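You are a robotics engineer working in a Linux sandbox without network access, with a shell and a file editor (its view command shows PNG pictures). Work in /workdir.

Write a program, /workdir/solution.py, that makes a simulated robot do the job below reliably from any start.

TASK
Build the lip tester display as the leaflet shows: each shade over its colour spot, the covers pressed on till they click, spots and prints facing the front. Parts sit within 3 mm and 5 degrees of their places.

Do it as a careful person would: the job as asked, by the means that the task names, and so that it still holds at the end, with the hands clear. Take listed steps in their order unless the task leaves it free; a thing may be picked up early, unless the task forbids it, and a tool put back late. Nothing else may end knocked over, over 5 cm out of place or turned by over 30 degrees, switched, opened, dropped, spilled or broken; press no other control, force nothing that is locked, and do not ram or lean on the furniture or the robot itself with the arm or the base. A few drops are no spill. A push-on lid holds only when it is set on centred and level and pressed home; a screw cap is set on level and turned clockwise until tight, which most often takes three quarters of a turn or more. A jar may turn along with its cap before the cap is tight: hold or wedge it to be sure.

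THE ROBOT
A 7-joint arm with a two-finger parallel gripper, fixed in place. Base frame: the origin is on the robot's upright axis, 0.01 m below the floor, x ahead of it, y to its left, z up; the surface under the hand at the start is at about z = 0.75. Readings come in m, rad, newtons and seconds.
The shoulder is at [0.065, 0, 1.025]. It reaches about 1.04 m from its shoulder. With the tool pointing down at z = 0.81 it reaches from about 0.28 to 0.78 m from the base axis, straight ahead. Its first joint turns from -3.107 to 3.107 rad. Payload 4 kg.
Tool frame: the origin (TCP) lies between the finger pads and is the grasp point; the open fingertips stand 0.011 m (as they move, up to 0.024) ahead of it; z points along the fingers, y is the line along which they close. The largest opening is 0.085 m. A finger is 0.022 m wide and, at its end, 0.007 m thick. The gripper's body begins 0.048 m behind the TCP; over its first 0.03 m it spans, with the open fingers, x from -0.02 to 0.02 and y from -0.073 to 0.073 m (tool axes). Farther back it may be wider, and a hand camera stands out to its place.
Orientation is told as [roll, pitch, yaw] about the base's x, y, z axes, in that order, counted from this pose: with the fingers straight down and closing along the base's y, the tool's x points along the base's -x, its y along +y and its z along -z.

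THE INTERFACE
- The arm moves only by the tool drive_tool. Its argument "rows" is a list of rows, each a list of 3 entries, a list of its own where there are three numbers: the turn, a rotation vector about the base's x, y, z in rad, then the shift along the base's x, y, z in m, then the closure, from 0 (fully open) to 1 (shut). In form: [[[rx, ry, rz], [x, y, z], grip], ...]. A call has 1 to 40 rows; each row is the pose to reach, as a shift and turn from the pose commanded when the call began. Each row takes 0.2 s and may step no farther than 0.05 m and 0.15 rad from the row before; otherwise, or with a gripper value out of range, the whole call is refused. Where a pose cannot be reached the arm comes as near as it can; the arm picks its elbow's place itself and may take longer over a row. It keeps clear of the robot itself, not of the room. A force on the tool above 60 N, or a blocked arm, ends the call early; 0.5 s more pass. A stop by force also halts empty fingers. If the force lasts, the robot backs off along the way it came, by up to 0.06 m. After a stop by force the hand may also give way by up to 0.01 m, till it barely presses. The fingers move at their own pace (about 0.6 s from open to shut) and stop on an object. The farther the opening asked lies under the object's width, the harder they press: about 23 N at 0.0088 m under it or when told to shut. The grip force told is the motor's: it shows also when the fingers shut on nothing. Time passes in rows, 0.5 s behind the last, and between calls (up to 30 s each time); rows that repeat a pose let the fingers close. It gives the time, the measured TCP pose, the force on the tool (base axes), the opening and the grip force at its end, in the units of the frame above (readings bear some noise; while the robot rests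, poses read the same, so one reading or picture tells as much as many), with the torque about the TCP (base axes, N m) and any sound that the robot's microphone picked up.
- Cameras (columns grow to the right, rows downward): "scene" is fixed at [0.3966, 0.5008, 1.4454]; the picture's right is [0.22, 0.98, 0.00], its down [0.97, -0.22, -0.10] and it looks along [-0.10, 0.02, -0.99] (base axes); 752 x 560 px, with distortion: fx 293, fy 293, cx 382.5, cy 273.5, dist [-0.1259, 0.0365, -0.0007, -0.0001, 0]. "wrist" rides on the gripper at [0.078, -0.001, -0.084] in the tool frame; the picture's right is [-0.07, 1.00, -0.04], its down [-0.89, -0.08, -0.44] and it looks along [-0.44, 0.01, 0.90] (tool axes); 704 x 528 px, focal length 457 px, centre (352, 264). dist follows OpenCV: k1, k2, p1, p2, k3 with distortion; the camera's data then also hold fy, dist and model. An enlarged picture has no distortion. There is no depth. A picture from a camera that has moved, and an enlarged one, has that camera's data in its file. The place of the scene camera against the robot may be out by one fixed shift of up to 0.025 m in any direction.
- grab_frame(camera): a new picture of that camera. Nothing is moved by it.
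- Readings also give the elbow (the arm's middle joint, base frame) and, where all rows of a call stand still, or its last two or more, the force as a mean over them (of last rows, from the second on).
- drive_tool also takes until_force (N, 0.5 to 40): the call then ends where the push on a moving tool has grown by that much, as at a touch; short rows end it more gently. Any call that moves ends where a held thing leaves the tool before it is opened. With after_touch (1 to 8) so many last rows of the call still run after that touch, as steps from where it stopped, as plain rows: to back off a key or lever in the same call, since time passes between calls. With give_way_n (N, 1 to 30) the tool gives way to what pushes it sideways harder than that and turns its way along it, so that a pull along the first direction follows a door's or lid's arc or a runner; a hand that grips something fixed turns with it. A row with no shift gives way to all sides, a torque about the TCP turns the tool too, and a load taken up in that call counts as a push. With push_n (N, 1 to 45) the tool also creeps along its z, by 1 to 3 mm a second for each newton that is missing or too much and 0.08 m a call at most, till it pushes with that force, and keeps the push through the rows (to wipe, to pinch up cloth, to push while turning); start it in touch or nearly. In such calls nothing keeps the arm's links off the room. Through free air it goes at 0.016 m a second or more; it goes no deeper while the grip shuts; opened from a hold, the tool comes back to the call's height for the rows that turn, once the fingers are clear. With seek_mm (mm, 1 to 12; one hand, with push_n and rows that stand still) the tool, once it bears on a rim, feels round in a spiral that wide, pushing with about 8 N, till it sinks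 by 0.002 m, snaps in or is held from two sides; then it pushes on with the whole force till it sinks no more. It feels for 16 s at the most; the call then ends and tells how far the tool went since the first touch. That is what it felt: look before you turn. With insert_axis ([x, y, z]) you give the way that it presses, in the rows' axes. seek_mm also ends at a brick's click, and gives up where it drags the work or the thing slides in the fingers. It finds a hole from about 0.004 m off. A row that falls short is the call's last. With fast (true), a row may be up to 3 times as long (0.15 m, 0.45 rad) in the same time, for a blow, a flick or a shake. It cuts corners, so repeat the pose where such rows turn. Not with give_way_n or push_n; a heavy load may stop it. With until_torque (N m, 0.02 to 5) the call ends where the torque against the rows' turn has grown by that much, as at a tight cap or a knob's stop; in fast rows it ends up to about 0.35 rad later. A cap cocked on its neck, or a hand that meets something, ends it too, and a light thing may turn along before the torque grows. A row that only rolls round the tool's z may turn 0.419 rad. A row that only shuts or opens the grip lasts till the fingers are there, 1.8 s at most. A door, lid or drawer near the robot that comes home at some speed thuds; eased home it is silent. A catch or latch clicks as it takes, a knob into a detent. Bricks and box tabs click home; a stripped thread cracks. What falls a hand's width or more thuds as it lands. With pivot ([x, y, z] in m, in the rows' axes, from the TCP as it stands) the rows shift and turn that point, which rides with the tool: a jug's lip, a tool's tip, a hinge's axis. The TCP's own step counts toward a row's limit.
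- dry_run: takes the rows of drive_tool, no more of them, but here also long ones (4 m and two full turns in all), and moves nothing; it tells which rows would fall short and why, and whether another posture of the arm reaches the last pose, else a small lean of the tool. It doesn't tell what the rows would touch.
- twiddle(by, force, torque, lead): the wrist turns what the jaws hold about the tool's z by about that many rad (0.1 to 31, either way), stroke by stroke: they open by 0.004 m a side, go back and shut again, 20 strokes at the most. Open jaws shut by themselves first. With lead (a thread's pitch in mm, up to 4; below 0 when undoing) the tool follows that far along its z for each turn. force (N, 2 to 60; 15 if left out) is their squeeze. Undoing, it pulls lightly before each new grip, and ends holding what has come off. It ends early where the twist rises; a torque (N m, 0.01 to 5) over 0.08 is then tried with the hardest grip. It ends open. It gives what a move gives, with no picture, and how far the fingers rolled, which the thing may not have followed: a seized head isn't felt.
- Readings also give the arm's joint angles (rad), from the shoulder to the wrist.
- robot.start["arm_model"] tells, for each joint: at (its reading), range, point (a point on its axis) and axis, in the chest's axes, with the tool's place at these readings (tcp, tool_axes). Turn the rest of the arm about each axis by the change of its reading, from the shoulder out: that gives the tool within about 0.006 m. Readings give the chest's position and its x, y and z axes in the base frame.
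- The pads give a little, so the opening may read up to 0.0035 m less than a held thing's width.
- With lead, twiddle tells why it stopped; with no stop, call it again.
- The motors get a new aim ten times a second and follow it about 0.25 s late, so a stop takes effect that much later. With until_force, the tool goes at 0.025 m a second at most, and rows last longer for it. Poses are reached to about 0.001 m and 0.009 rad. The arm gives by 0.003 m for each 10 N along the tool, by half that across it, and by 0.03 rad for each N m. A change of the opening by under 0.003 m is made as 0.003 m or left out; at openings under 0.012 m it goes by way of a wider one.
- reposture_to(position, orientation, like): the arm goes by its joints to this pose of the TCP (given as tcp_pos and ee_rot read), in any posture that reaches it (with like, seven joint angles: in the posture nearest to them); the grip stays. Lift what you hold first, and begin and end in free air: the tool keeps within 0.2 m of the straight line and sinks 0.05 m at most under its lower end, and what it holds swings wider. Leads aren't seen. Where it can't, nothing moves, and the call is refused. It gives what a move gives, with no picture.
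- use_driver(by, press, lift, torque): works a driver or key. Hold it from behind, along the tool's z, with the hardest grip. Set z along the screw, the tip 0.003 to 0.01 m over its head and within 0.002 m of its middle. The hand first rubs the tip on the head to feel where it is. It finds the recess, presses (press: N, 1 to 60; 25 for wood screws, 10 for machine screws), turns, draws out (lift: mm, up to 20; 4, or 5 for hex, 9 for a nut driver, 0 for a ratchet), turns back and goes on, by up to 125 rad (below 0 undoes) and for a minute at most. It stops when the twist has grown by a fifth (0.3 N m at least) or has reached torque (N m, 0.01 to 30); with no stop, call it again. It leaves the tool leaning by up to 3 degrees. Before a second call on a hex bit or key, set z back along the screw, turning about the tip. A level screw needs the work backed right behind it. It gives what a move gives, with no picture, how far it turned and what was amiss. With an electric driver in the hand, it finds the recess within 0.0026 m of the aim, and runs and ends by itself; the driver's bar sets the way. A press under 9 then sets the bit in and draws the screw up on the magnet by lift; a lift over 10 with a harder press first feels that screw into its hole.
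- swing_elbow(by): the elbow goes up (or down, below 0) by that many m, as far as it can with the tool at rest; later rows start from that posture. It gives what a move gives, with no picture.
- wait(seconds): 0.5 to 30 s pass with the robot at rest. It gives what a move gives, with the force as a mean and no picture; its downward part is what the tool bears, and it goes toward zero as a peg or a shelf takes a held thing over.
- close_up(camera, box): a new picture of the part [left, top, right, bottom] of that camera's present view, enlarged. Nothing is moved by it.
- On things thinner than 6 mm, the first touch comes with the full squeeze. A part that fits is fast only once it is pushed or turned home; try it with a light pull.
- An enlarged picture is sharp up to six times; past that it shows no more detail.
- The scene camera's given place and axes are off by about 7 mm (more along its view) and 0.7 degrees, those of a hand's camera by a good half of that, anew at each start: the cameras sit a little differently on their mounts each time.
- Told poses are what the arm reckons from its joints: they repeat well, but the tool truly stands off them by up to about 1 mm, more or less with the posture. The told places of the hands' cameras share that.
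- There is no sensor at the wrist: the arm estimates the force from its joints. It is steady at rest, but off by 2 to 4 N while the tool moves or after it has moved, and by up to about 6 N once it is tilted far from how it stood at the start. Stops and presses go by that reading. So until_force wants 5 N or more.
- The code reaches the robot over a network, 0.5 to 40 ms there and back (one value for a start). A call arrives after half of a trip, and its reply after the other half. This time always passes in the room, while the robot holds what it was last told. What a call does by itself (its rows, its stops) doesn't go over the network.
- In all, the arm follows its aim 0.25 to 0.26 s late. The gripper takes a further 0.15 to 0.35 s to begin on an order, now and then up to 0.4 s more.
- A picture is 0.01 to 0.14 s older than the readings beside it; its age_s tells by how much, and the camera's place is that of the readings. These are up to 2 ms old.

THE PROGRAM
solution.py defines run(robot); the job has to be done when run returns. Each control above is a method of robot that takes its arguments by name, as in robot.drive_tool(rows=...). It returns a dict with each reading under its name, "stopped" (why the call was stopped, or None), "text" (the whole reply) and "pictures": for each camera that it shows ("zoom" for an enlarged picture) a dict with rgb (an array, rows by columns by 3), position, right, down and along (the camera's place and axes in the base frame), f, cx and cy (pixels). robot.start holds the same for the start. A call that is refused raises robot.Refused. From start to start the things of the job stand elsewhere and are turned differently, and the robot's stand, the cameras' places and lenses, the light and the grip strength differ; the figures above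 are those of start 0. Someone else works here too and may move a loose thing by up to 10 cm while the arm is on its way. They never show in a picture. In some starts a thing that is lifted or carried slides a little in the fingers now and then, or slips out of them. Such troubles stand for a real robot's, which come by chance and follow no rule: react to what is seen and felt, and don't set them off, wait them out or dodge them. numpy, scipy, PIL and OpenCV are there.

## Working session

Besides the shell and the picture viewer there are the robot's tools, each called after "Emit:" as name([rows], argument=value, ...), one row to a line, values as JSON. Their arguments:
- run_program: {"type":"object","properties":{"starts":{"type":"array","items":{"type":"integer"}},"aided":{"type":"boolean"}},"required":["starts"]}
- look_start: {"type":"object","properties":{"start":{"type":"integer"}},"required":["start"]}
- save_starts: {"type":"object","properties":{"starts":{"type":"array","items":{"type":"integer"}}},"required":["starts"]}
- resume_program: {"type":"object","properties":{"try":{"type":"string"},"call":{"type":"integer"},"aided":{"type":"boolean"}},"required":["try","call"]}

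Start 0 reads:
time_s: 0.0
tcp_pos: [0.1045, 0.4494, 1.0703]
ee_rot: [0.0, 0.0, 0.0]
contact_force: [0.0, 0.0, 0.0]
torque: [0.0, 0.0, 0.0]
finger_gap: 0.0853
gripper_force: 0.0
joint angles: [1.478, 0.339, 0.012, 1.367, -0.003, 1.436, 1.676]
elbow: [0.078, 0.139, 1.4219]
chest position: [-0.0001, -0.0002, 1.0249]
chest axes: [[1.0, 0.0, 0.0], [0.0, 1.0, 0.0], [0.0, 0.0, 1.0]]
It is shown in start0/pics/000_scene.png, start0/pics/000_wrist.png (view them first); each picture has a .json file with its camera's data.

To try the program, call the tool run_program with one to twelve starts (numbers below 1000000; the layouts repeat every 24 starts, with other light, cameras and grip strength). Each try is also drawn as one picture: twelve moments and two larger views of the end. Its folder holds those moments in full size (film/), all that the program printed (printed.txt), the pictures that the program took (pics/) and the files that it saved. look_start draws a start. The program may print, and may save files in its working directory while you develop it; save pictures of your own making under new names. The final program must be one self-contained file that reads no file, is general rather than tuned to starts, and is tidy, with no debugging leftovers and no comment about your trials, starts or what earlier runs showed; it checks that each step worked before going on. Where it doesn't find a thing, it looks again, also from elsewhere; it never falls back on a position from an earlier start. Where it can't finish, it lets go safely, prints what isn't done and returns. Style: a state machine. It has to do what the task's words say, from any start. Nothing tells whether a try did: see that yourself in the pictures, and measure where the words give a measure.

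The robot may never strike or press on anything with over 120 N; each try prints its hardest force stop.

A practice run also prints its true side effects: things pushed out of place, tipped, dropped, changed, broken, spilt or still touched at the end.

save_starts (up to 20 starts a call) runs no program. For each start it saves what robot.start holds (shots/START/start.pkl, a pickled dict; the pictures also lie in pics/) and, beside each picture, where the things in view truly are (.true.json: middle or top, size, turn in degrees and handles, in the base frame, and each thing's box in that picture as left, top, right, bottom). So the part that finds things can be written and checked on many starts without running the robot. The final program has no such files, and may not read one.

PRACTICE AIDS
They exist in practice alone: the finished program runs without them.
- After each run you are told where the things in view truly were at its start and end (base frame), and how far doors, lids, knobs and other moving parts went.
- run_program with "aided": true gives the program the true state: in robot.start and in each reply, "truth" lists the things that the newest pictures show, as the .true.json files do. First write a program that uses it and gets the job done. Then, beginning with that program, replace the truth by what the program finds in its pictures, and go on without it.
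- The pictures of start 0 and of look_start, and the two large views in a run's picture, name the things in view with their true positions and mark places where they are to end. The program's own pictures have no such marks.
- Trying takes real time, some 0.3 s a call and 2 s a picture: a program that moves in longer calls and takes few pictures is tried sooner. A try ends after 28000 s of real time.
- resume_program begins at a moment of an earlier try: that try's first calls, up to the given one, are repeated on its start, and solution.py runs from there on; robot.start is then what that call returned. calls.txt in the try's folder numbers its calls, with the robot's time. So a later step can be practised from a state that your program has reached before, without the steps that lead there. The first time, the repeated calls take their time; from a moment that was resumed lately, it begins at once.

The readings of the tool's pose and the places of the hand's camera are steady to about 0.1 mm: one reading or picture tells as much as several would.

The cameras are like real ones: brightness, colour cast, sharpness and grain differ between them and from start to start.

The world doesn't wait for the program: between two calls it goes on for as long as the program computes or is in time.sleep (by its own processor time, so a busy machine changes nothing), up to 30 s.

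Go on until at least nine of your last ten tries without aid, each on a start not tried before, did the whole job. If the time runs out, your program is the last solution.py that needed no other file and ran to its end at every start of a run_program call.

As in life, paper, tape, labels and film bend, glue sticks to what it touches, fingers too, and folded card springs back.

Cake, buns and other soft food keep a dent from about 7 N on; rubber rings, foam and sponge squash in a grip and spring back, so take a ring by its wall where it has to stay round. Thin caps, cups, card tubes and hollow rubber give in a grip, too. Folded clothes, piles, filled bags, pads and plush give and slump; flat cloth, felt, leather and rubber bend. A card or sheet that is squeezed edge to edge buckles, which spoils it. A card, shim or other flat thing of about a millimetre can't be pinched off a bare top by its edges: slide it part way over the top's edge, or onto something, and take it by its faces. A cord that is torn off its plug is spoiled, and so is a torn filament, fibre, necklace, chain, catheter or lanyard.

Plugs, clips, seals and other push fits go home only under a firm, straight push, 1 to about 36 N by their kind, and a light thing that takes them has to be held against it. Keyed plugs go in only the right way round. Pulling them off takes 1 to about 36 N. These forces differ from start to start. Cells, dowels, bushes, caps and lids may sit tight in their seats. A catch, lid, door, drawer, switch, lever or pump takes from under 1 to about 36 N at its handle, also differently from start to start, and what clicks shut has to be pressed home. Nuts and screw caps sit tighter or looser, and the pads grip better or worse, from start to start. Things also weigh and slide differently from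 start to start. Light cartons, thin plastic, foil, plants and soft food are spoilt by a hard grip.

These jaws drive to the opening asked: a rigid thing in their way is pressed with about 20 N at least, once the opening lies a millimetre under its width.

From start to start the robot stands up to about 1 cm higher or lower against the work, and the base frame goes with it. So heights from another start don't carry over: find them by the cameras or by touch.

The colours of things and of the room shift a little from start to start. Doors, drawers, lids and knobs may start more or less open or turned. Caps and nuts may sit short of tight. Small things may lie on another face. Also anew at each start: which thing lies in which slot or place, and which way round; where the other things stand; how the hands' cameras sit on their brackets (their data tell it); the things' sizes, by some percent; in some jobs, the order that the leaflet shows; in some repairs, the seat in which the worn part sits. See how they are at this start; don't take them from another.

```bash
cd /workdir; ls -laR . | head -50; cat start0/pics/*.json; nproc; free -g; python3 -c "import cv2, scipy, numpy, sys; print(cv2.__version__, scipy.__version__, numpy.__version__, sys.version)"
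```

```text
.:
total 16
drwxr-xr-x  4 agent agent 4096 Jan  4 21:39 .
drwxr-xr-x 22 root  root  4096 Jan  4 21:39 ..
drwxr-xr-x  2 agent agent 4096 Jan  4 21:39 pics
drwxr-xr-x  3 agent agent 4096 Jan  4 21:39 start0

./pics:
total 8
drwxr-xr-x 2 agent agent 4096 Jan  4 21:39 .
drwxr-xr-x 4 agent agent 4096 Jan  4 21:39 ..

./start0:
total 12
drwxr-xr-x 3 agent agent 4096 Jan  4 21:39 .
drwxr-xr-x 4 agent agent 4096 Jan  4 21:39 ..
drwxr-xr-x 2 agent agent 4096 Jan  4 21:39 pics

./start0/pics:
total 1168
drwxr-xr-x 2 agent agent   4096 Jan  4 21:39 .
drwxr-xr-x 3 agent agent   4096 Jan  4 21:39 ..
-rw-r--r-- 1 agent agent    277 Jan  1  1970 000_scene.json
-rw-r--r-- 1 agent agent 625852 Jan  1  1970 000_scene.png
-rw-r--r-- 1 agent agent    195 Jan  1  1970 000_wrist.json
-rw-r--r-- 1 agent agent 550597 Jan  1  1970 000_wrist.png
{"position": [0.3966, 0.5008, 1.4454], "right": [0.2173, 0.9761, 0.0], "down": [0.9709, -0.2162, -0.1031], "along": [-0.1006, 0.0224, -0.9947], "f": 293.0, "cx": 382.5, "cy": 273.5, "fy": 293.0, "dist": [-0.1259, 0.0365, -0.0007, -0.0001, 0], "model": "radial", "age_s": 0.049}{"position": [0.0264, 0.448, 1.155], "right": [0.0674, 0.9967, 0.0453], "down": [0.8952, -0.0804, 0.4384], "along": [0.4406, 0.011, -0.8976], "f": 456.9, "cx": 352.0, "cy": 264.0, "age_s": 0.032}2
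               total        used        free      shared  buff/cache   available
Mem:               3           0           3           0           0           3
Swap:              0           0           0
4.12.0 1.16.1 2.3.5 3.13.15 (main, Aug  5 2026, 12:25:43) [GCC 15.3.0]
```

View /workdir/start0/pics/000_scene.png

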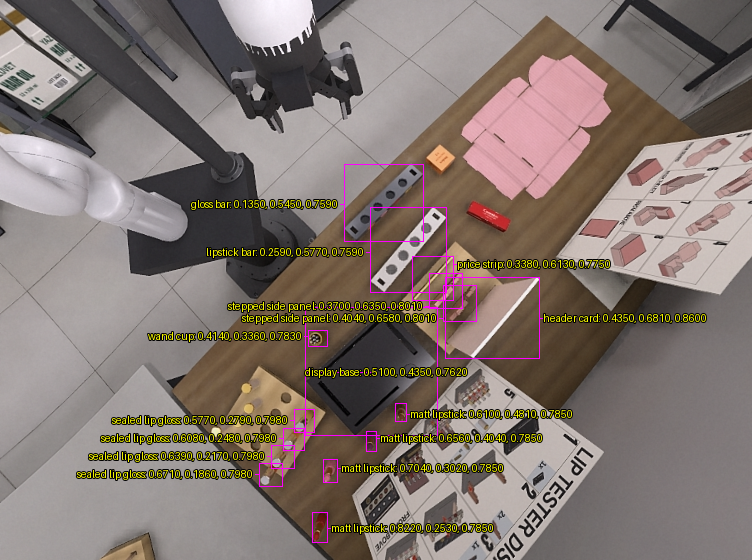

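View /workdir/start0/pics/000_wrist.png

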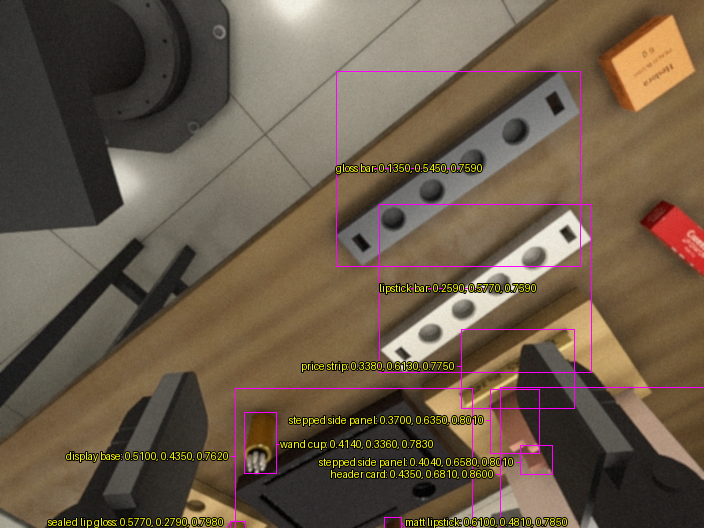

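Emit:
save_starts(starts=[0,1,2,3,4,5,6,7,8,9,10,11])

```text
shots/0: start.pkl, pics/000_scene.true.json, pics/000_wrist.true.json
shots/1: start.pkl, pics/000_scene.true.json, pics/000_wrist.true.json
shots/2: start.pkl, pics/000_scene.true.json, pics/000_wrist.true.json
shots/3: start.pkl, pics/000_scene.true.json, pics/000_wrist.true.json
shots/4: start.pkl, pics/000_scene.true.json, pics/000_wrist.true.json
shots/5: start.pkl, pics/000_scene.true.json, pics/000_wrist.true.json
shots/6: start.pkl, pics/000_scene.true.json, pics/000_wrist.true.json
shots/7: start.pkl, pics/000_scene.true.json, pics/000_wrist.true.json
shots/8: start.pkl, pics/000_scene.true.json, pics/000_wrist.true.json
shots/9: start.pkl, pics/000_scene.true.json, pics/000_wrist.true.json
shots/10: start.pkl, pics/000_scene.true.json, pics/000_wrist.true.json
shots/11: start.pkl, pics/000_scene.true.json, pics/000_wrist.true.json
```

```bash
cd /workdir; ls -R shots | head -30; cat shots/0/pics/*scene*.true.json
```

```text
shots:
0
1
10
11
2
3
4
5
6
7
8
9

shots/0:
pics
start.pkl

shots/0/pics:
000_scene.json
000_scene.png
000_scene.true.json
000_wrist.json
000_wrist.png
000_wrist.true.json

shots/1:
pics
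start.pkl

{"time_s": 0.0, "things": [{"name": "display base", "centre": [0.51, 0.435, 0.762], "size": [0.241, 0.162, 0.025], "yaw": 121.0, "tilt": 0, "foot_top_z": [0.75, 0.775], "box": [305, 307, 437, 435]}, {"name": "stepped side panel", "centre": [0.404, 0.658, 0.801], "size": [0.008, 0.094, 0.092], "yaw": -145.0, "tilt": 0, "foot_top_z": [0.755, 0.847], "box": [443, 285, 476, 321]}, {"name": "stepped side panel", "centre": [0.37, 0.635, 0.801], "size": [0.008, 0.094, 0.092], "yaw": -145.0, "tilt": 0, "foot_top_z": [0.755, 0.847], "box": [429, 273, 462, 308]}, {"name": "lipstick bar", "centre": [0.259, 0.577, 0.759], "size": [0.227, 0.04, 0.019], "yaw": 128.0, "tilt": 0, "foot_top_z": [0.75, 0.769], "box": [370, 207, 446, 292]}, {"name": "gloss bar", "centre": [0.135, 0.545, 0.759], "size": [0.227, 0.04, 0.019], "yaw": 124.0, "tilt": 0, "foot_top_z": [0.75, 0.769], "box": [344, 164, 423, 241]}, {"name": "header card", "centre": [0.435, 0.681, 0.86], "size": [0.168, 0.005, 0.21], "yaw": 125.0, "tilt": 0, "foot_top_z": [0.755, 0.965], "box": [445, 277, 539, 358]}, {"name": "price strip", "centre": [0.338, 0.613, 0.775], "size": [0.126, 0.004, 0.04], "yaw": -55.0, "tilt": 0, "foot_top_z": [0.755, 0.795], "box": [412, 256, 453, 300]}, {"name": "matt lipstick", "centre": [0.822, 0.253, 0.785], "size": [0.022, 0.022, 0.07], "yaw": 54.0, "tilt": 0, "foot_top_z": [0.75, 0.82], "box": [312, 512, 327, 542]}, {"name": "matt lipstick", "centre": [0.704, 0.302, 0.785], "size": [0.022, 0.022, 0.07], "yaw": -123.0, "tilt": 0, "foot_top_z": [0.75, 0.82], "box": [323, 459, 337, 482]}, {"name": "matt lipstick", "centre": [0.61, 0.481, 0.785], "size": [0.022, 0.022, 0.07], "yaw": -76.0, "tilt": 0, "foot_top_z": [0.75, 0.82], "box": [395, 403, 406, 421]}, {"name": "matt lipstick", "centre":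 [0.656, 0.404, 0.785], "size": [0.022, 0.022, 0.07], "yaw": -149.0, "tilt": 0, "foot_top_z": [0.75, 0.82], "box": [366, 431, 376, 451]}, {"name": "sealed lip gloss", "centre": [0.608, 0.248, 0.798], "size": [0.019, 0.019, 0.086], "yaw": -54.0, "tilt": 0, "foot_top_z": [0.755, 0.841], "box": [283, 428, 304, 450]}, {"name": "sealed lip gloss", "centre": [0.639, 0.217, 0.798], "size": [0.019, 0.019, 0.086], "yaw": -14.0, "tilt": 0, "foot_top_z": [0.755, 0.841], "box": [271, 445, 294, 468]}, {"name": "sealed lip gloss", "centre": [0.671, 0.186, 0.798], "size": [0.019, 0.019, 0.086], "yaw": -74.0, "tilt": 0, "foot_top_z": [0.755, 0.841], "box": [259, 463, 282, 486]}, {"name": "sealed lip gloss", "centre": [0.577, 0.279, 0.798], "size": [0.019, 0.019, 0.086], "yaw": -83.0, "tilt": 0, "foot_top_z": [0.755, 0.841], "box": [294, 409, 314, 432]}, {"name": "wand cup", "centre": [0.414, 0.336, 0.783], "size": [0.029, 0.029, 0.066], "yaw": 60.0, "tilt": 0, "foot_top_z": [0.75, 0.816], "box": [308, 330, 327, 346]}]}
```

```bash
cd /workdir; python3 -c "
import pickle
d=pickle.load(open('shots/0/start.pkl','rb'))
for k,v in d.items():
    if k=='pictures':
        for c,p in v.items(): print(c,{kk:(vv if kk!='rgb' else vv.shape) for kk,vv in p.items()})
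    else: print(k,v)
"
python3 -c "
import cv2,numpy as np
for j in range(3):
  ims=[cv2.imread(f'shots/{i}/pics/000_scene.png') for i in range(4*j,4*j+4)]
  cv2.imwrite(f'pics/m{j}.png',np.vstack([np.hstack(ims[:2]),np.hstack(ims[2:])]))
"
```

```text
stopped None
text time_s: 0.0
tcp_pos: [0.1045, 0.4494, 1.0703]
ee_rot: [0.0, 0.0, 0.0]
contact_force: [0.0, 0.0, 0.0]
torque: [0.0, 0.0, 0.0]
finger_gap: 0.0853
gripper_force: 0.0
joint angles: [1.478, 0.339, 0.012, 1.367, -0.003, 1.436, 1.676]
elbow: [0.078, 0.139, 1.4219]
chest position: [-0.0001, -0.0002, 1.0249]
chest axes: [[1.0, 0.0, 0.0], [0.0, 1.0, 0.0], [0.0, 0.0, 1.0]]
time_s 0.0
tcp_pos [0.1045, 0.4494, 1.0703]
ee_rot [0.0, 0.0, 0.0]
contact_force [0.0, 0.0, 0.0]
torque [0.0, 0.0, 0.0]
finger_gap 0.0853
gripper_force 0.0
joint angles [1.478, 0.339, 0.012, 1.367, -0.003, 1.436, 1.676]
elbow [0.078, 0.139, 1.4219]
chest position [-0.0001, -0.0002, 1.0249]
chest axes [[1.0, 0.0, 0.0], [0.0, 1.0, 0.0], [0.0, 0.0, 1.0]]
scene {'position': array([0.3966, 0.5008, 1.4454]), 'right': array([0.2173, 0.9761, 0.    ]), 'down': array([ 0.9709, -0.2162, -0.1031]), 'along': array([-0.1006,  0.0224, -0.9947]), 'f': 293.0, 'cx': 382.5, 'cy': 273.5, 'fy': 293.0, 'dist': array([-1.259e-01,  3.650e-02, -7.000e-04, -1.000e-04,  0.000e+00]), 'model': 'radial', 'age_s': 0.049, 'rgb': (560, 752, 3)}
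wrist {'position': array([0.0264, 0.448 , 1.155 ]), 'right': array([0.0674, 0.9967, 0.0453]), 'down': array([ 0.8952, -0.0804,  0.4384]), 'along': array([ 0.4406,  0.011 , -0.8976]), 'f': 456.9, 'cx': 352.0, 'cy': 264.0, 'age_s': 0.032, 'rgb': (528, 704, 3)}
arm_model {'at': [1.47847, 0.33842, 0.01309, 1.36589, -0.00419, 1.43658, 1.67639], 'range': [[-3.05433, 3.05433], [-2.19911, 2.19911], [-3.05433, 3.05433], [0.03491, 2.53073], [-3.05433, 3.05433], [-2.04204, 2.04204], [-3.05433, 3.05433]], 'point': [[0.06, 0.0, -0.1284], [0.0654, -0.0005, 0.0], [0.0781, 0.0685, 0.1985], [0.0782, 0.1387, 0.3969], [0.0936, 0.3448, 0.3691], [0.1045, 0.4492, 0.355], [0.1043, 0.4493, 0.1876]], 'axis': [[0.0, 0.0, 1.0], [-0.9957, 0.0922, 0.0], [-0.0306, -0.3305, -0.9433], [-0.9945, 0.1045, -0.0043], [-0.1041, -0.9856, 0.133], [-0.9945, 0.105, -0.0002], [-0.0003, -0.0008, 1.0]], 'slides': [False, False, False, False, False, False, False], 'tcp': [0.1044, 0.4494, 0.0455], 'tool_axes': [[-1.0, -0.0003, -0.0003], [-0.0003, 1.0, 0.0008], [0.0003, 0.0008, -1.0]]}
```

View /workdir/pics/m0.png

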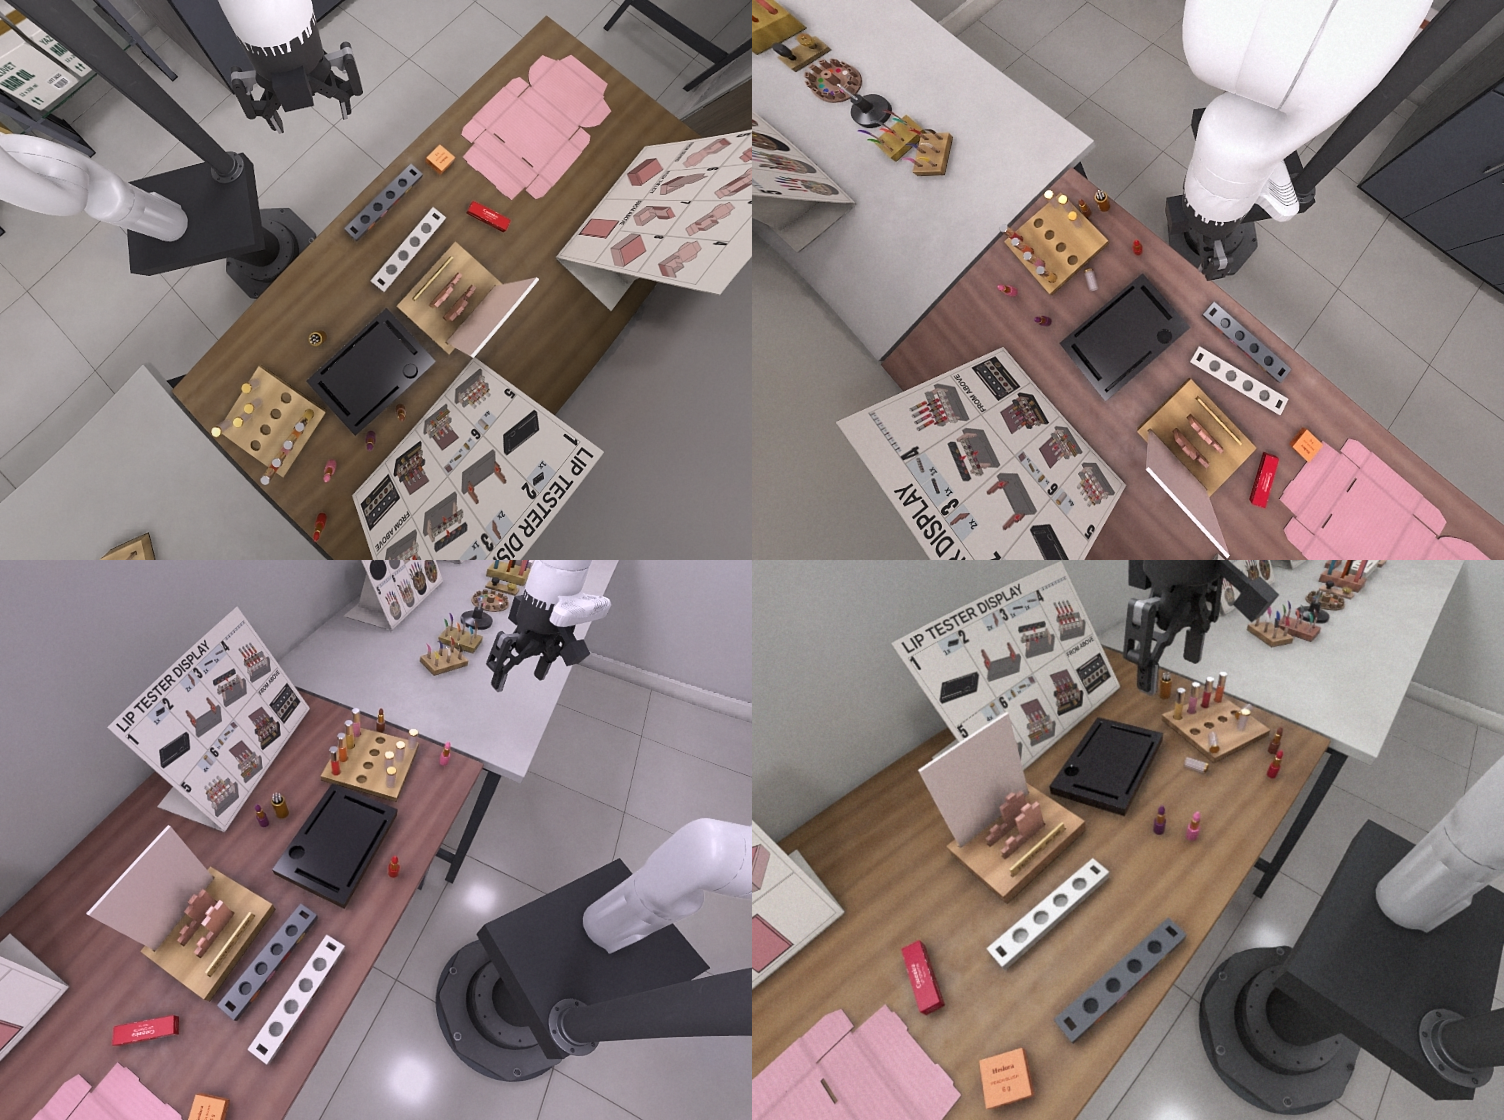

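View /workdir/pics/m1.png

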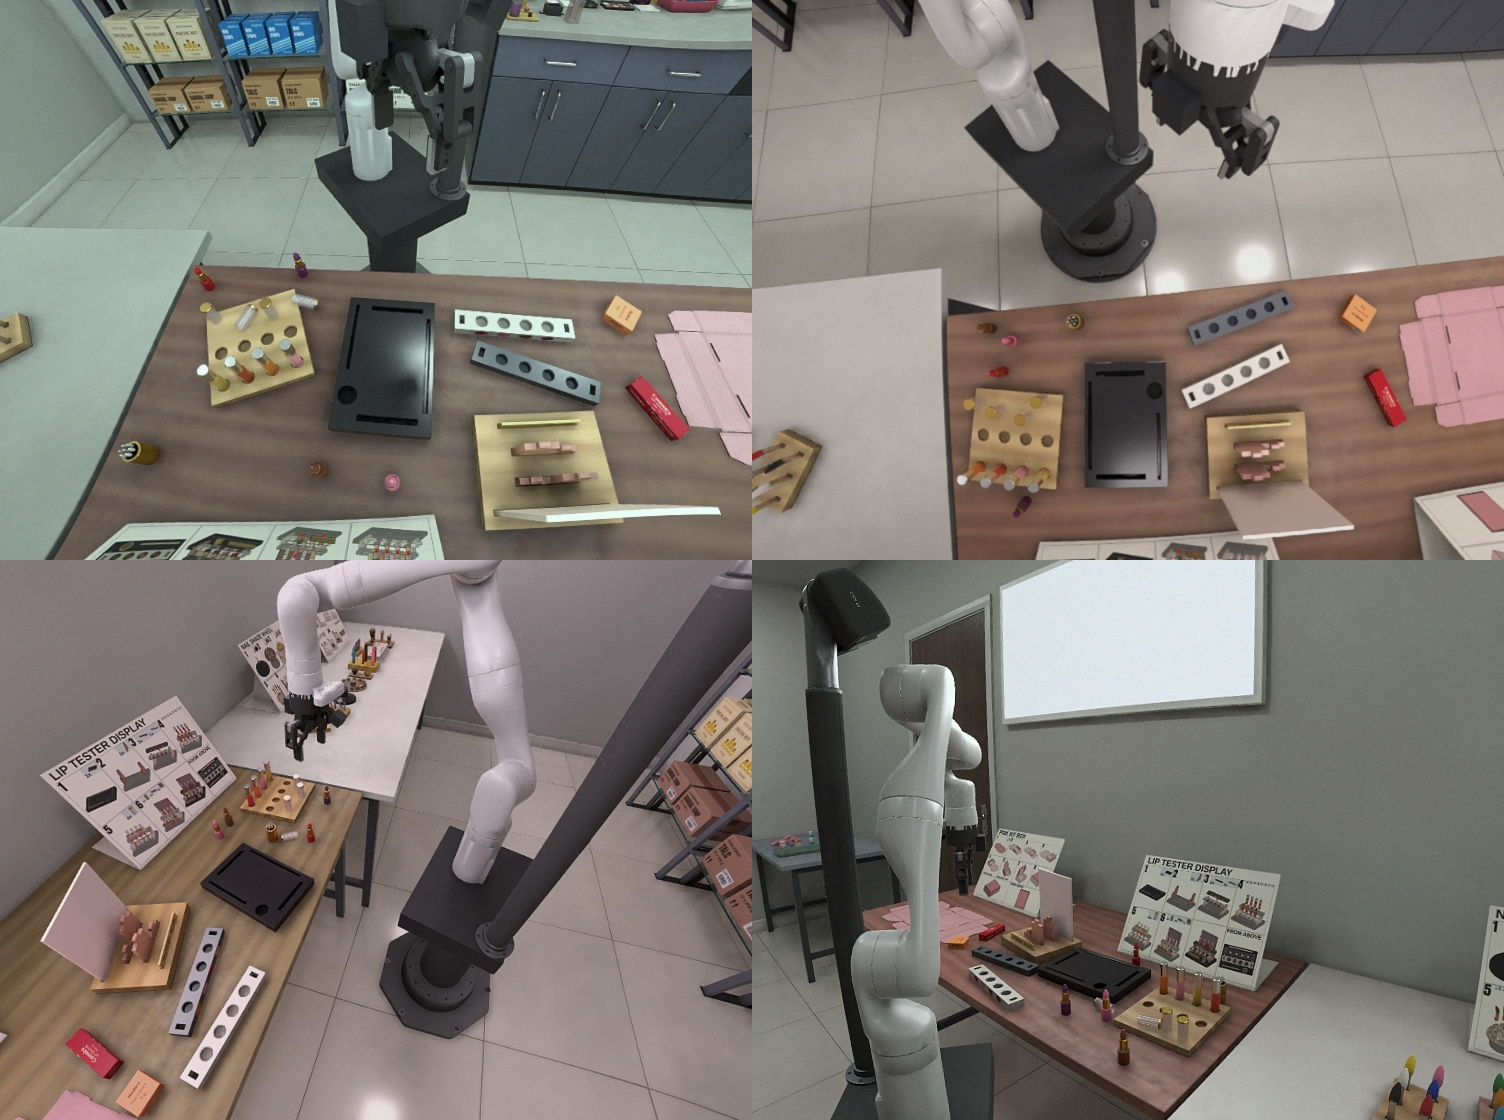

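Emit:
save_starts(starts=[12,13,14,15,16,17,18,19,20,21,22,23])

```text
shots/12: start.pkl, pics/000_scene.true.json, pics/000_wrist.true.json
shots/13: start.pkl, pics/000_scene.true.json, pics/000_wrist.true.json
shots/14: start.pkl, pics/000_scene.true.json, pics/000_wrist.true.json
shots/15: start.pkl, pics/000_scene.true.json, pics/000_wrist.true.json
shots/16: start.pkl, pics/000_scene.true.json, pics/000_wrist.true.json
shots/17: start.pkl, pics/000_scene.true.json, pics/000_wrist.true.json
shots/18: start.pkl, pics/000_scene.true.json, pics/000_wrist.true.json
shots/19: start.pkl, pics/000_scene.true.json, pics/000_wrist.true.json
shots/20: start.pkl, pics/000_scene.true.json, pics/000_wrist.true.json
shots/21: start.pkl, pics/000_scene.true.json, pics/000_wrist.true.json
shots/22: start.pkl, pics/000_scene.true.json, pics/000_wrist.true.json
shots/23: start.pkl, pics/000_scene.true.json, pics/000_wrist.true.json
```

```bash
cd /workdir; python3 -c "
import cv2,numpy as np
for j in range(6):
  ims=[cv2.imread(f'shots/{i}/pics/000_scene.png') for i in range(4*j,4*j+4)]
  cv2.imwrite(f'pics/m{j}.png',np.vstack([np.hstack(ims[:2]),np.hstack(ims[2:])]))
"
python3 -c "
import pickle,json,numpy as np
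for i in range(24):
    d=pickle.load(open(f'shots/{i}/start.pkl','rb'))
    print(i,d['tcp_pos'],d['ee_rot'],d['joint angles'],d['chest position'],d['pictures']['scene']['position'],d['pictures']['scene']['f'],d['pictures']['wrist']['f'],d['pictures']['wrist'].get('dist'), np.round(d['pictures']['wrist']['position']-d['tcp_pos'],3),d['pictures']['wrist']['along'])
"
cat > solution.py <<'E'
import cv2
def run(robot):
    def z(n,box,cam='scene'):
        r=robot.close_up(camera=cam,box=box)
        p=r['pictures']['zoom']
        print(n,{k:(v if k!='rgb' else v.shape) for k,v in p.items()}, r['text'])
    z('a',[100,40,310,270])
    z('b',[120,130,230,230])
    z('c',[190,60,300,160])
    z('d',[190,170,270,260])
    z('e',[235,115,310,195])
    z('f',[70,260,280,450])
    z('g',[310,140,440,250])
    z('h',[260,215,410,350])
    z('i',[200,335,360,510])
E
```

```text
0 [0.1045, 0.4494, 1.0703] [0.0, 0.0, 0.0] [1.478, 0.339, 0.012, 1.367, -0.003, 1.436, 1.676] [-0.0001, -0.0002, 1.0249] [0.3966 0.5008 1.4454] 293.0 456.9 None [-0.078 -0.001  0.085] [ 0.4406  0.011  -0.8976]
1 [0.3045, 0.3447, 0.9996] [0.0, 0.0, 0.0] [0.937, 0.316, -0.019, 1.632, 0.007, 1.194, 2.185] [-0.0, 0.0002, 1.0247] [0.3987 0.4936 1.4403] 287.2 446.2 None [-0.08  -0.001  0.083] [ 0.477   0.0313 -0.8783]
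2 [0.4581, 0.0381, 1.0264] [0.0, 0.0, 0.001] [-0.668, 0.45, -1.122, 1.618, 0.414, 1.339, 2.63] [-0.0001, -0.0002, 1.0248] [0.0655 0.4932 1.4324] 381.6 450.2 None [-0.077 -0.003  0.085] [ 0.3639  0.033  -0.9309]
3 [0.4569, 0.1273, 1.0295] [0.0, -0.002, 0.0] [-0.323, 0.417, -0.922, 1.562, 0.34, 1.33, 2.503] [0.0001, 0.0002, 1.0249] [0.2331 0.4845 1.2722] 390.5 399.5 None [-0.084 -0.006  0.08 ] [ 0.3616  0.0446 -0.9312]
4 [0.2294, 0.3984, 1.0935] [0.002, 0.0, 0.0] [1.211, 0.286, 0.065, 1.367, -0.019, 1.489, 1.993] [-0.0001, -0.0, 1.0247] [0.3895 0.6341 1.2808] 331.3 418.6 None [-0.079  0.003  0.084] [ 0.4634 -0.039  -0.8853]
5 [0.0178, 0.3756, 1.0833] [0.0, 0.0, 0.0] [1.655, 0.161, -0.03, 1.562, 0.005, 1.419, 1.456] [-0.0001, -0.0, 1.0248] [0.2156 0.4957 1.4307] 357.3 426.2 None [-0.08  -0.001  0.083] [ 0.4624 -0.0201 -0.8865]
6 [0.5089, 0.0664, 0.9961] [0.0, 0.0, 0.002] [-0.403, 0.531, -0.873, 1.517, 0.415, 1.29, 2.625] [-0.0001, -0.0002, 1.0249] [0.0615 0.6308 1.4518] 338.1 443.9 None [-0.082  0.005  0.079] [ 0.4854  0.0695 -0.8715]
7 [0.1118, 0.4797, 0.9998] [0.0, 0.0, 0.0] [1.445, 0.45, -0.024, 1.426, 0.01, 1.265, 1.672] [-0.0001, -0.0, 1.0248] [ 0.2283 -0.6184  1.3023] 446.6 479.8 None [-0.076  0.003  0.08 ] [ 0.4482 -0.0124 -0.8939]
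8 [0.37, 0.2733, 1.0042] [0.0, 0.0, 0.0] [0.579, 0.298, -0.185, 1.648, 0.058, 1.201, 2.365] [-0.0001, 0.0, 1.025] [0.2281 0.6379 1.2737] 354.8 468.6 None [-0.079 -0.005  0.081] [ 0.4796  0.0417 -0.8765]
9 [0.0404, 0.4577, 1.012] [-0.004, -0.003, 0.002] [1.59, 0.387, -0.033, 1.484, 0.016, 1.272, 1.518] [0.0001, -0.0001, 1.0248] [ 0.393  -0.4707  1.4623] 411.8 429.0 None [-0.08  -0.001  0.08 ] [ 0.4446  0.0021 -0.8958]
10 [0.3496, 0.2658, 0.9998] [0.0, 0.002, -0.001] [0.63, 0.257, -0.136, 1.719, 0.037, 1.171, 2.365] [0.0, 0.0001, 1.0248] [0.4012 0.6405 1.4383] 401.6 474.5 None [-0.079  0.004  0.084] [ 0.4871  0.0492 -0.872 ]
11 [0.4292, 0.052, 1.0585] [0.0, 0.0, 0.0] [-0.771, 0.415, -1.306, 1.618, 0.407, 1.421, 2.567] [0.0, 0.0, 1.0248] [0.2174 0.6356 1.441 ] 330.7 418.9 None [-0.081  0.002  0.08 ] [ 0.4485 -0.0541 -0.8921]
12 [0.466, 0.0992, 1.042] [0.0, 0.0, -0.002] [-0.473, 0.473, -1.094, 1.525, 0.424, 1.401, 2.491] [0.0, 0.0, 1.0248] [0.0697 0.6418 1.2724] 335.4 411.3 None [-0.079 -0.006  0.081] [ 0.4481 -0.0084 -0.894 ]
13 [0.5299, -0.1208, 1.0208] [0.0, 0.0, -0.004] [0.211, 0.506, 0.766, 1.389, -0.349, 1.384, -2.588] [0.0001, -0.0001, 1.0248] [0.0685 0.6372 1.4435] 325.7 419.8 None [-0.078  0.002  0.084] [ 0.3815 -0.0225 -0.9241]
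14 [-0.0446, 0.4579, 1.0303] [0.002, 0.0, 0.0] [1.639, 0.412, -0.236, 1.4, 0.096, 1.339, 1.264] [-0.0001, 0.0002, 1.0246] [0.2104 0.6459 1.4388] 350.9 402.4 None [-0.082  0.005  0.082] [ 0.3856  0.0675 -0.9201]
15 [0.5324, -0.0767, 0.9931] [0.0, -0.002, 0.0] [0.328, 0.517, 0.789, 1.478, -0.374, 1.3, -2.646] [-0.0, 0.0001, 1.0248] [ 0.2181 -0.6268  1.2892] 355.0 444.4 None [-0.076  0.003  0.081] [ 0.4741 -0.0046 -0.8805]
16 [0.4501, 0.1294, 1.0786] [0.0, 0.0, 0.0] [-0.379, 0.405, -1.042, 1.452, 0.347, 1.482, 2.485] [-0.0001, 0.0001, 1.0248] [0.0615 0.4973 1.4421] 297.0 396.0 None [-0.085 -0.006  0.084] [ 0.4479 -0.0119 -0.894 ]
17 [-0.0268, 0.459, 1.0136] [0.0, 0.0, 0.0] [1.662, 0.412, -0.141, 1.449, 0.058, 1.286, 1.335] [0.0001, -0.0001, 1.0248] [ 0.3858 -0.4769  1.4405] 409.8 466.3 None [-0.08  -0.003  0.081] [ 0.4848  0.0353 -0.8739]
18 [0.4594, -0.0084, 1.0689] [0.0, 0.0, -0.002] [2.19, -0.735, 1.419, 1.566, 0.73, 1.676, 2.412] [-0.0002, 0.0001, 1.0248] [ 0.214  -0.6224  1.2988] 348.0 468.7 None [-0.081  0.002  0.083] [ 0.4205 -0.0635 -0.9051]
19 [0.4267, 0.1447, 1.0085] [0.0, -0.002, 0.0] [-0.269, 0.363, -0.876, 1.682, 0.295, 1.232, 2.468] [0.0001, 0.0001, 1.0246] [0.069  0.646  1.4267] 421.2 403.5 None [-0.084  0.005  0.084] [ 0.4776 -0.0064 -0.8785]
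20 [0.4594, 0.0102, 1.0773] [-0.002, 0.0, 0.004] [-0.826, 0.689, -1.616, 1.487, 0.693, 1.665, 2.417] [-0.0, -0.0001, 1.0247] [0.2296 0.4857 1.4341] 396.9 471.0 None [-0.082  0.     0.085] [ 0.4531  0.0242 -0.8911]
21 [0.5154, 0.172, 0.995] [0.0, 0.0, 0.0] [-0.052, 0.557, -0.691, 1.403, 0.356, 1.307, 2.485] [-0.0001, 0.0, 1.0249] [0.3925 0.636  1.2795] 372.5 418.3 None [-0.078 -0.004  0.079] [ 0.4736  0.0109 -0.8807]
22 [0.4767, 0.2601, 1.0562] [0.0, 0.002, -0.002] [0.372, 0.463, -0.307, 1.248, 0.134, 1.452, 2.477] [0.0, 0.0001, 1.025] [ 0.0746 -0.6279  1.299 ] 330.7 428.0 None [-0.077  0.001  0.08 ] [ 0.4465 -0.0239 -0.8945]
23 [0.4758, 0.2626, 1.0266] [0.0, 0.0, -0.002] [0.389, 0.473, -0.283, 1.323, 0.131, 1.363, 2.473] [-0.0, 0.0, 1.0247] [ 0.2238 -0.4704  1.3039] 445.9 394.5 None [-0.077 -0.004  0.083] [ 0.3745 -0.0591 -0.9253]
```

Emit:
run_program(starts=[2], aided=true)

```text
start 2: the program ran to its end; ended at 0 s after 9 calls; force stops 0; side effects: none; picture: runs/003_start2/film.png
truly, at the start (base frame, m): display base middle [0.438, 0.402, 0.745], turned 130.0 degrees; stepped side panel middle [0.37, 0.704, 0.784], turned -143.0 degrees; stepped side panel middle [0.337, 0.679, 0.784], turned -143.0 degrees; lipstick bar middle [0.18, 0.574, 0.742], turned -55.0 degrees; gloss bar middle [0.26, 0.602, 0.742], turned -58.0 degrees; header card middle [0.402, 0.728, 0.843], turned 127.0 degrees; price strip middle [0.306, 0.656, 0.758], turned -53.0 degrees; matt lipstick middle [0.331, 0.325, 0.768], turned -28.0 degrees; matt lipstick middle [0.549, 0.086, 0.768], turned -179.0 degrees; matt lipstick middle [0.713, 0.18, 0.768], turned 35.0 degrees; matt lipstick middle [0.552, 0.532, 0.768], turned -44.0 degrees; sealed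 lip gloss middle [0.644, 0.309, 0.781], turned -78.0 degrees; sealed lip gloss middle [0.708, 0.248, 0.781], turned -167.0 degrees; sealed lip gloss middle [0.612, 0.339, 0.781], turned -42.0 degrees; sealed lip gloss middle [0.676, 0.278, 0.781], turned 93.0 degrees; wand cup middle [0.561, 0.488, 0.766], turned -77.0 degrees
truly, at the end (base frame, m): display base middle [0.438, 0.402, 0.745], turned 130.0 degrees; stepped side panel middle [0.37, 0.704, 0.784], turned -143.0 degrees; stepped side panel middle [0.337, 0.679, 0.784], turned -143.0 degrees; lipstick bar middle [0.18, 0.574, 0.742], turned -55.0 degrees; gloss bar middle [0.26, 0.602, 0.742], turned -58.0 degrees; header card middle [0.402, 0.728, 0.843], turned 127.0 degrees; price strip middle [0.306, 0.656, 0.758], turned -53.0 degrees; matt lipstick middle [0.331, 0.325, 0.768], turned -28.0 degrees; matt lipstick middle [0.549, 0.086, 0.768], turned -179.0 degrees; matt lipstick middle [0.713, 0.18, 0.768], turned 35.0 degrees; matt lipstick middle [0.552, 0.532, 0.768], turned -44.0 degrees; sealed lip gloss middle [0.644, 0.309, 0.781], turned -78.0 degrees; sealed lip gloss middle [0.708, 0.248, 0.781], turned -167.0 degrees; sealed lip gloss middle [0.612, 0.339, 0.781], turned -42.0 degrees; sealed lip gloss middle [0.676, 0.278, 0.781], turned 93.0 degrees; wand cup middle [0.561, 0.488, 0.766], turned -77.0 degrees
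61, 752, 3)} 2.22 times; it has an f, cx and cy of its own
b {'position': array([0.0655, 0.4932, 1.4324]), 'right': array([-0.4011, -0.916 ,  0.    ]), 'down': array([-0.7873,  0.3447, -0.5111]), 'along': array([ 0.4682, -0.205 , -0.8595]), 'f': 1951.2, 'cx': 1409.7, 'cy': 787.8, 'age_s': 0.087, 'rgb': (561, 752, 3)} 5.11 times; it has an f, cx and cy of its own
c {'position': array([0.0655, 0.4932, 1.4324]), 'right': array([-0.4011, -0.916 ,  0.    ]), 'down': array([-0.7873,  0.3447, -0.5111]), 'along': array([ 0.4682, -0.205 , -0.8595]), 'f': 1895.3, 'cx': 1015.5, 'cy': 1134.9, 'age_s': 0.097, 'rgb': (561, 752, 3)} 4.97 times; it has an f, cx and cy of its own
d {'position': array([0.0655, 0.4932, 1.4324]), 'right': array([-0.4011, -0.916 ,  0.    ]), 'down': array([-0.7873,  0.3447, -0.5111]), 'along': array([ 0.4682, -0.205 , -0.8595]), 'f': 2271.5, 'cx': 1216.1, 'cy': 641.5, 'age_s': 0.05, 'rgb': (561, 752, 3)} 5.95 times; it has an f, cx and cy of its own
e {'position': array([0.0655, 0.4932, 1.4324]), 'right': array([-0.4011, -0.916 ,  0.    ]), 'down': array([-0.7873,  0.3447, -0.5111]), 'along': array([ 0.4682, -0.205 , -0.8595]), 'f': 2492.7, 'cx': 1013.7, 'cy': 1079.2, 'age_s': 0.07, 'rgb': (561, 752, 3)} 6.53 times; it has an f, cx and cy of its own
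f {'position': array([0.0655, 0.4932, 1.4324]), 'right': array([-0.4011, -0.916 ,  0.    ]), 'down': array([-0.7873,  0.3447, -0.5111]), 'along': array([ 0.4682, -0.205 , -0.8595]), 'f': 1035.9, 'cx': 933.4, 'cy': 39.9, 'age_s': 0.09, 'rgb': (561, 752, 3)} 2.71 times; it has an f, cx and cy of its own
g {'position': array([0.0655, 0.4932, 1.4324]), 'right': array([-0.4011, -0.916 ,  0.    ]), 'down': array([-0.7873,  0.3447, -0.5111]), 'along': array([ 0.4682, -0.205 , -0.8595]), 'f': 1889.2, 'cx': 336.5, 'cy': 676.9, 'age_s': 0.1, 'rgb': (561, 752, 3)} 4.95 times; it has an f, cx and cy of its own
h {'position': array([0.0655, 0.4932, 1.4324]), 'right': array([-0.4011, -0.916 ,  0.    ]), 'down': array([-0.7873,  0.3447, -0.5111]), 'along': array([ 0.4682, -0.205 , -0.8595]), 'f': 1557.9, 'cx': 510.6, 'cy': 242.5, 'age_s': 0.063, 'rgb': (561, 752, 3)} 4.08 times; it has an f, cx and cy of its own
i {'position': array([0.0655, 0.4932, 1.4324]), 'right': array([-0.4011, -0.916 ,  0.    ]), 'down': array([-0.7873,  0.3447, -0.5111]), 'along': array([ 0.4682, -0.205 , -0.8595]), 'f': 1119.7, 'cx': 648.7, 'cy': -181.9, 'age_s': 0.083, 'rgb': (561, 752, 3)} 2.93 times; it has an f, cx and cy of its own
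```

```bash
cd /workdir; ls -R runs/003_start2; cat runs/003_start2/calls.txt; python3 -c "
import cv2,numpy as np,glob
f=sorted(glob.glob('runs/003_start2/pics/*zoom*.png'))
ims=[cv2.imread(x) for x in f]
cv2.imwrite('pics/a.png',np.vstack([np.hstack(ims[1:3]),np.hstack(ims[3:5])]))
cv2.imwrite('pics/b.png',np.vstack([np.hstack(ims[5:7]),np.hstack(ims[7:9])]))
"
```

```text
runs/003_start2:
calls.txt
film
film.png
pics
printed.txt
solution.py

runs/003_start2/film:
00_0s.png
01_0s.png
02_0s.png
03_0s.png
04_0s.png
05_0s.png
06_0s.png
07_0s.png
08_0s.png
09_0s.png
10_0s.png
11_0s.png

runs/003_start2/pics:
000_scene.json
000_scene.png
000_wrist.json
000_wrist.png
001_zoom.json
001_zoom.png
002_zoom.json
002_zoom.png
003_zoom.json
003_zoom.png
004_zoom.json
004_zoom.png
005_zoom.json
005_zoom.png
006_zoom.json
006_zoom.png
007_zoom.json
007_zoom.png
008_zoom.json
008_zoom.png
009_zoom.json
009_zoom.png
1 0.0 s close_up
2 0.1 s close_up
3 0.1 s close_up
4 0.1 s close_up
5 0.1 s close_up
6 0.1 s close_up
7 0.1 s close_up
8 0.2 s close_up
9 0.2 s close_up
```

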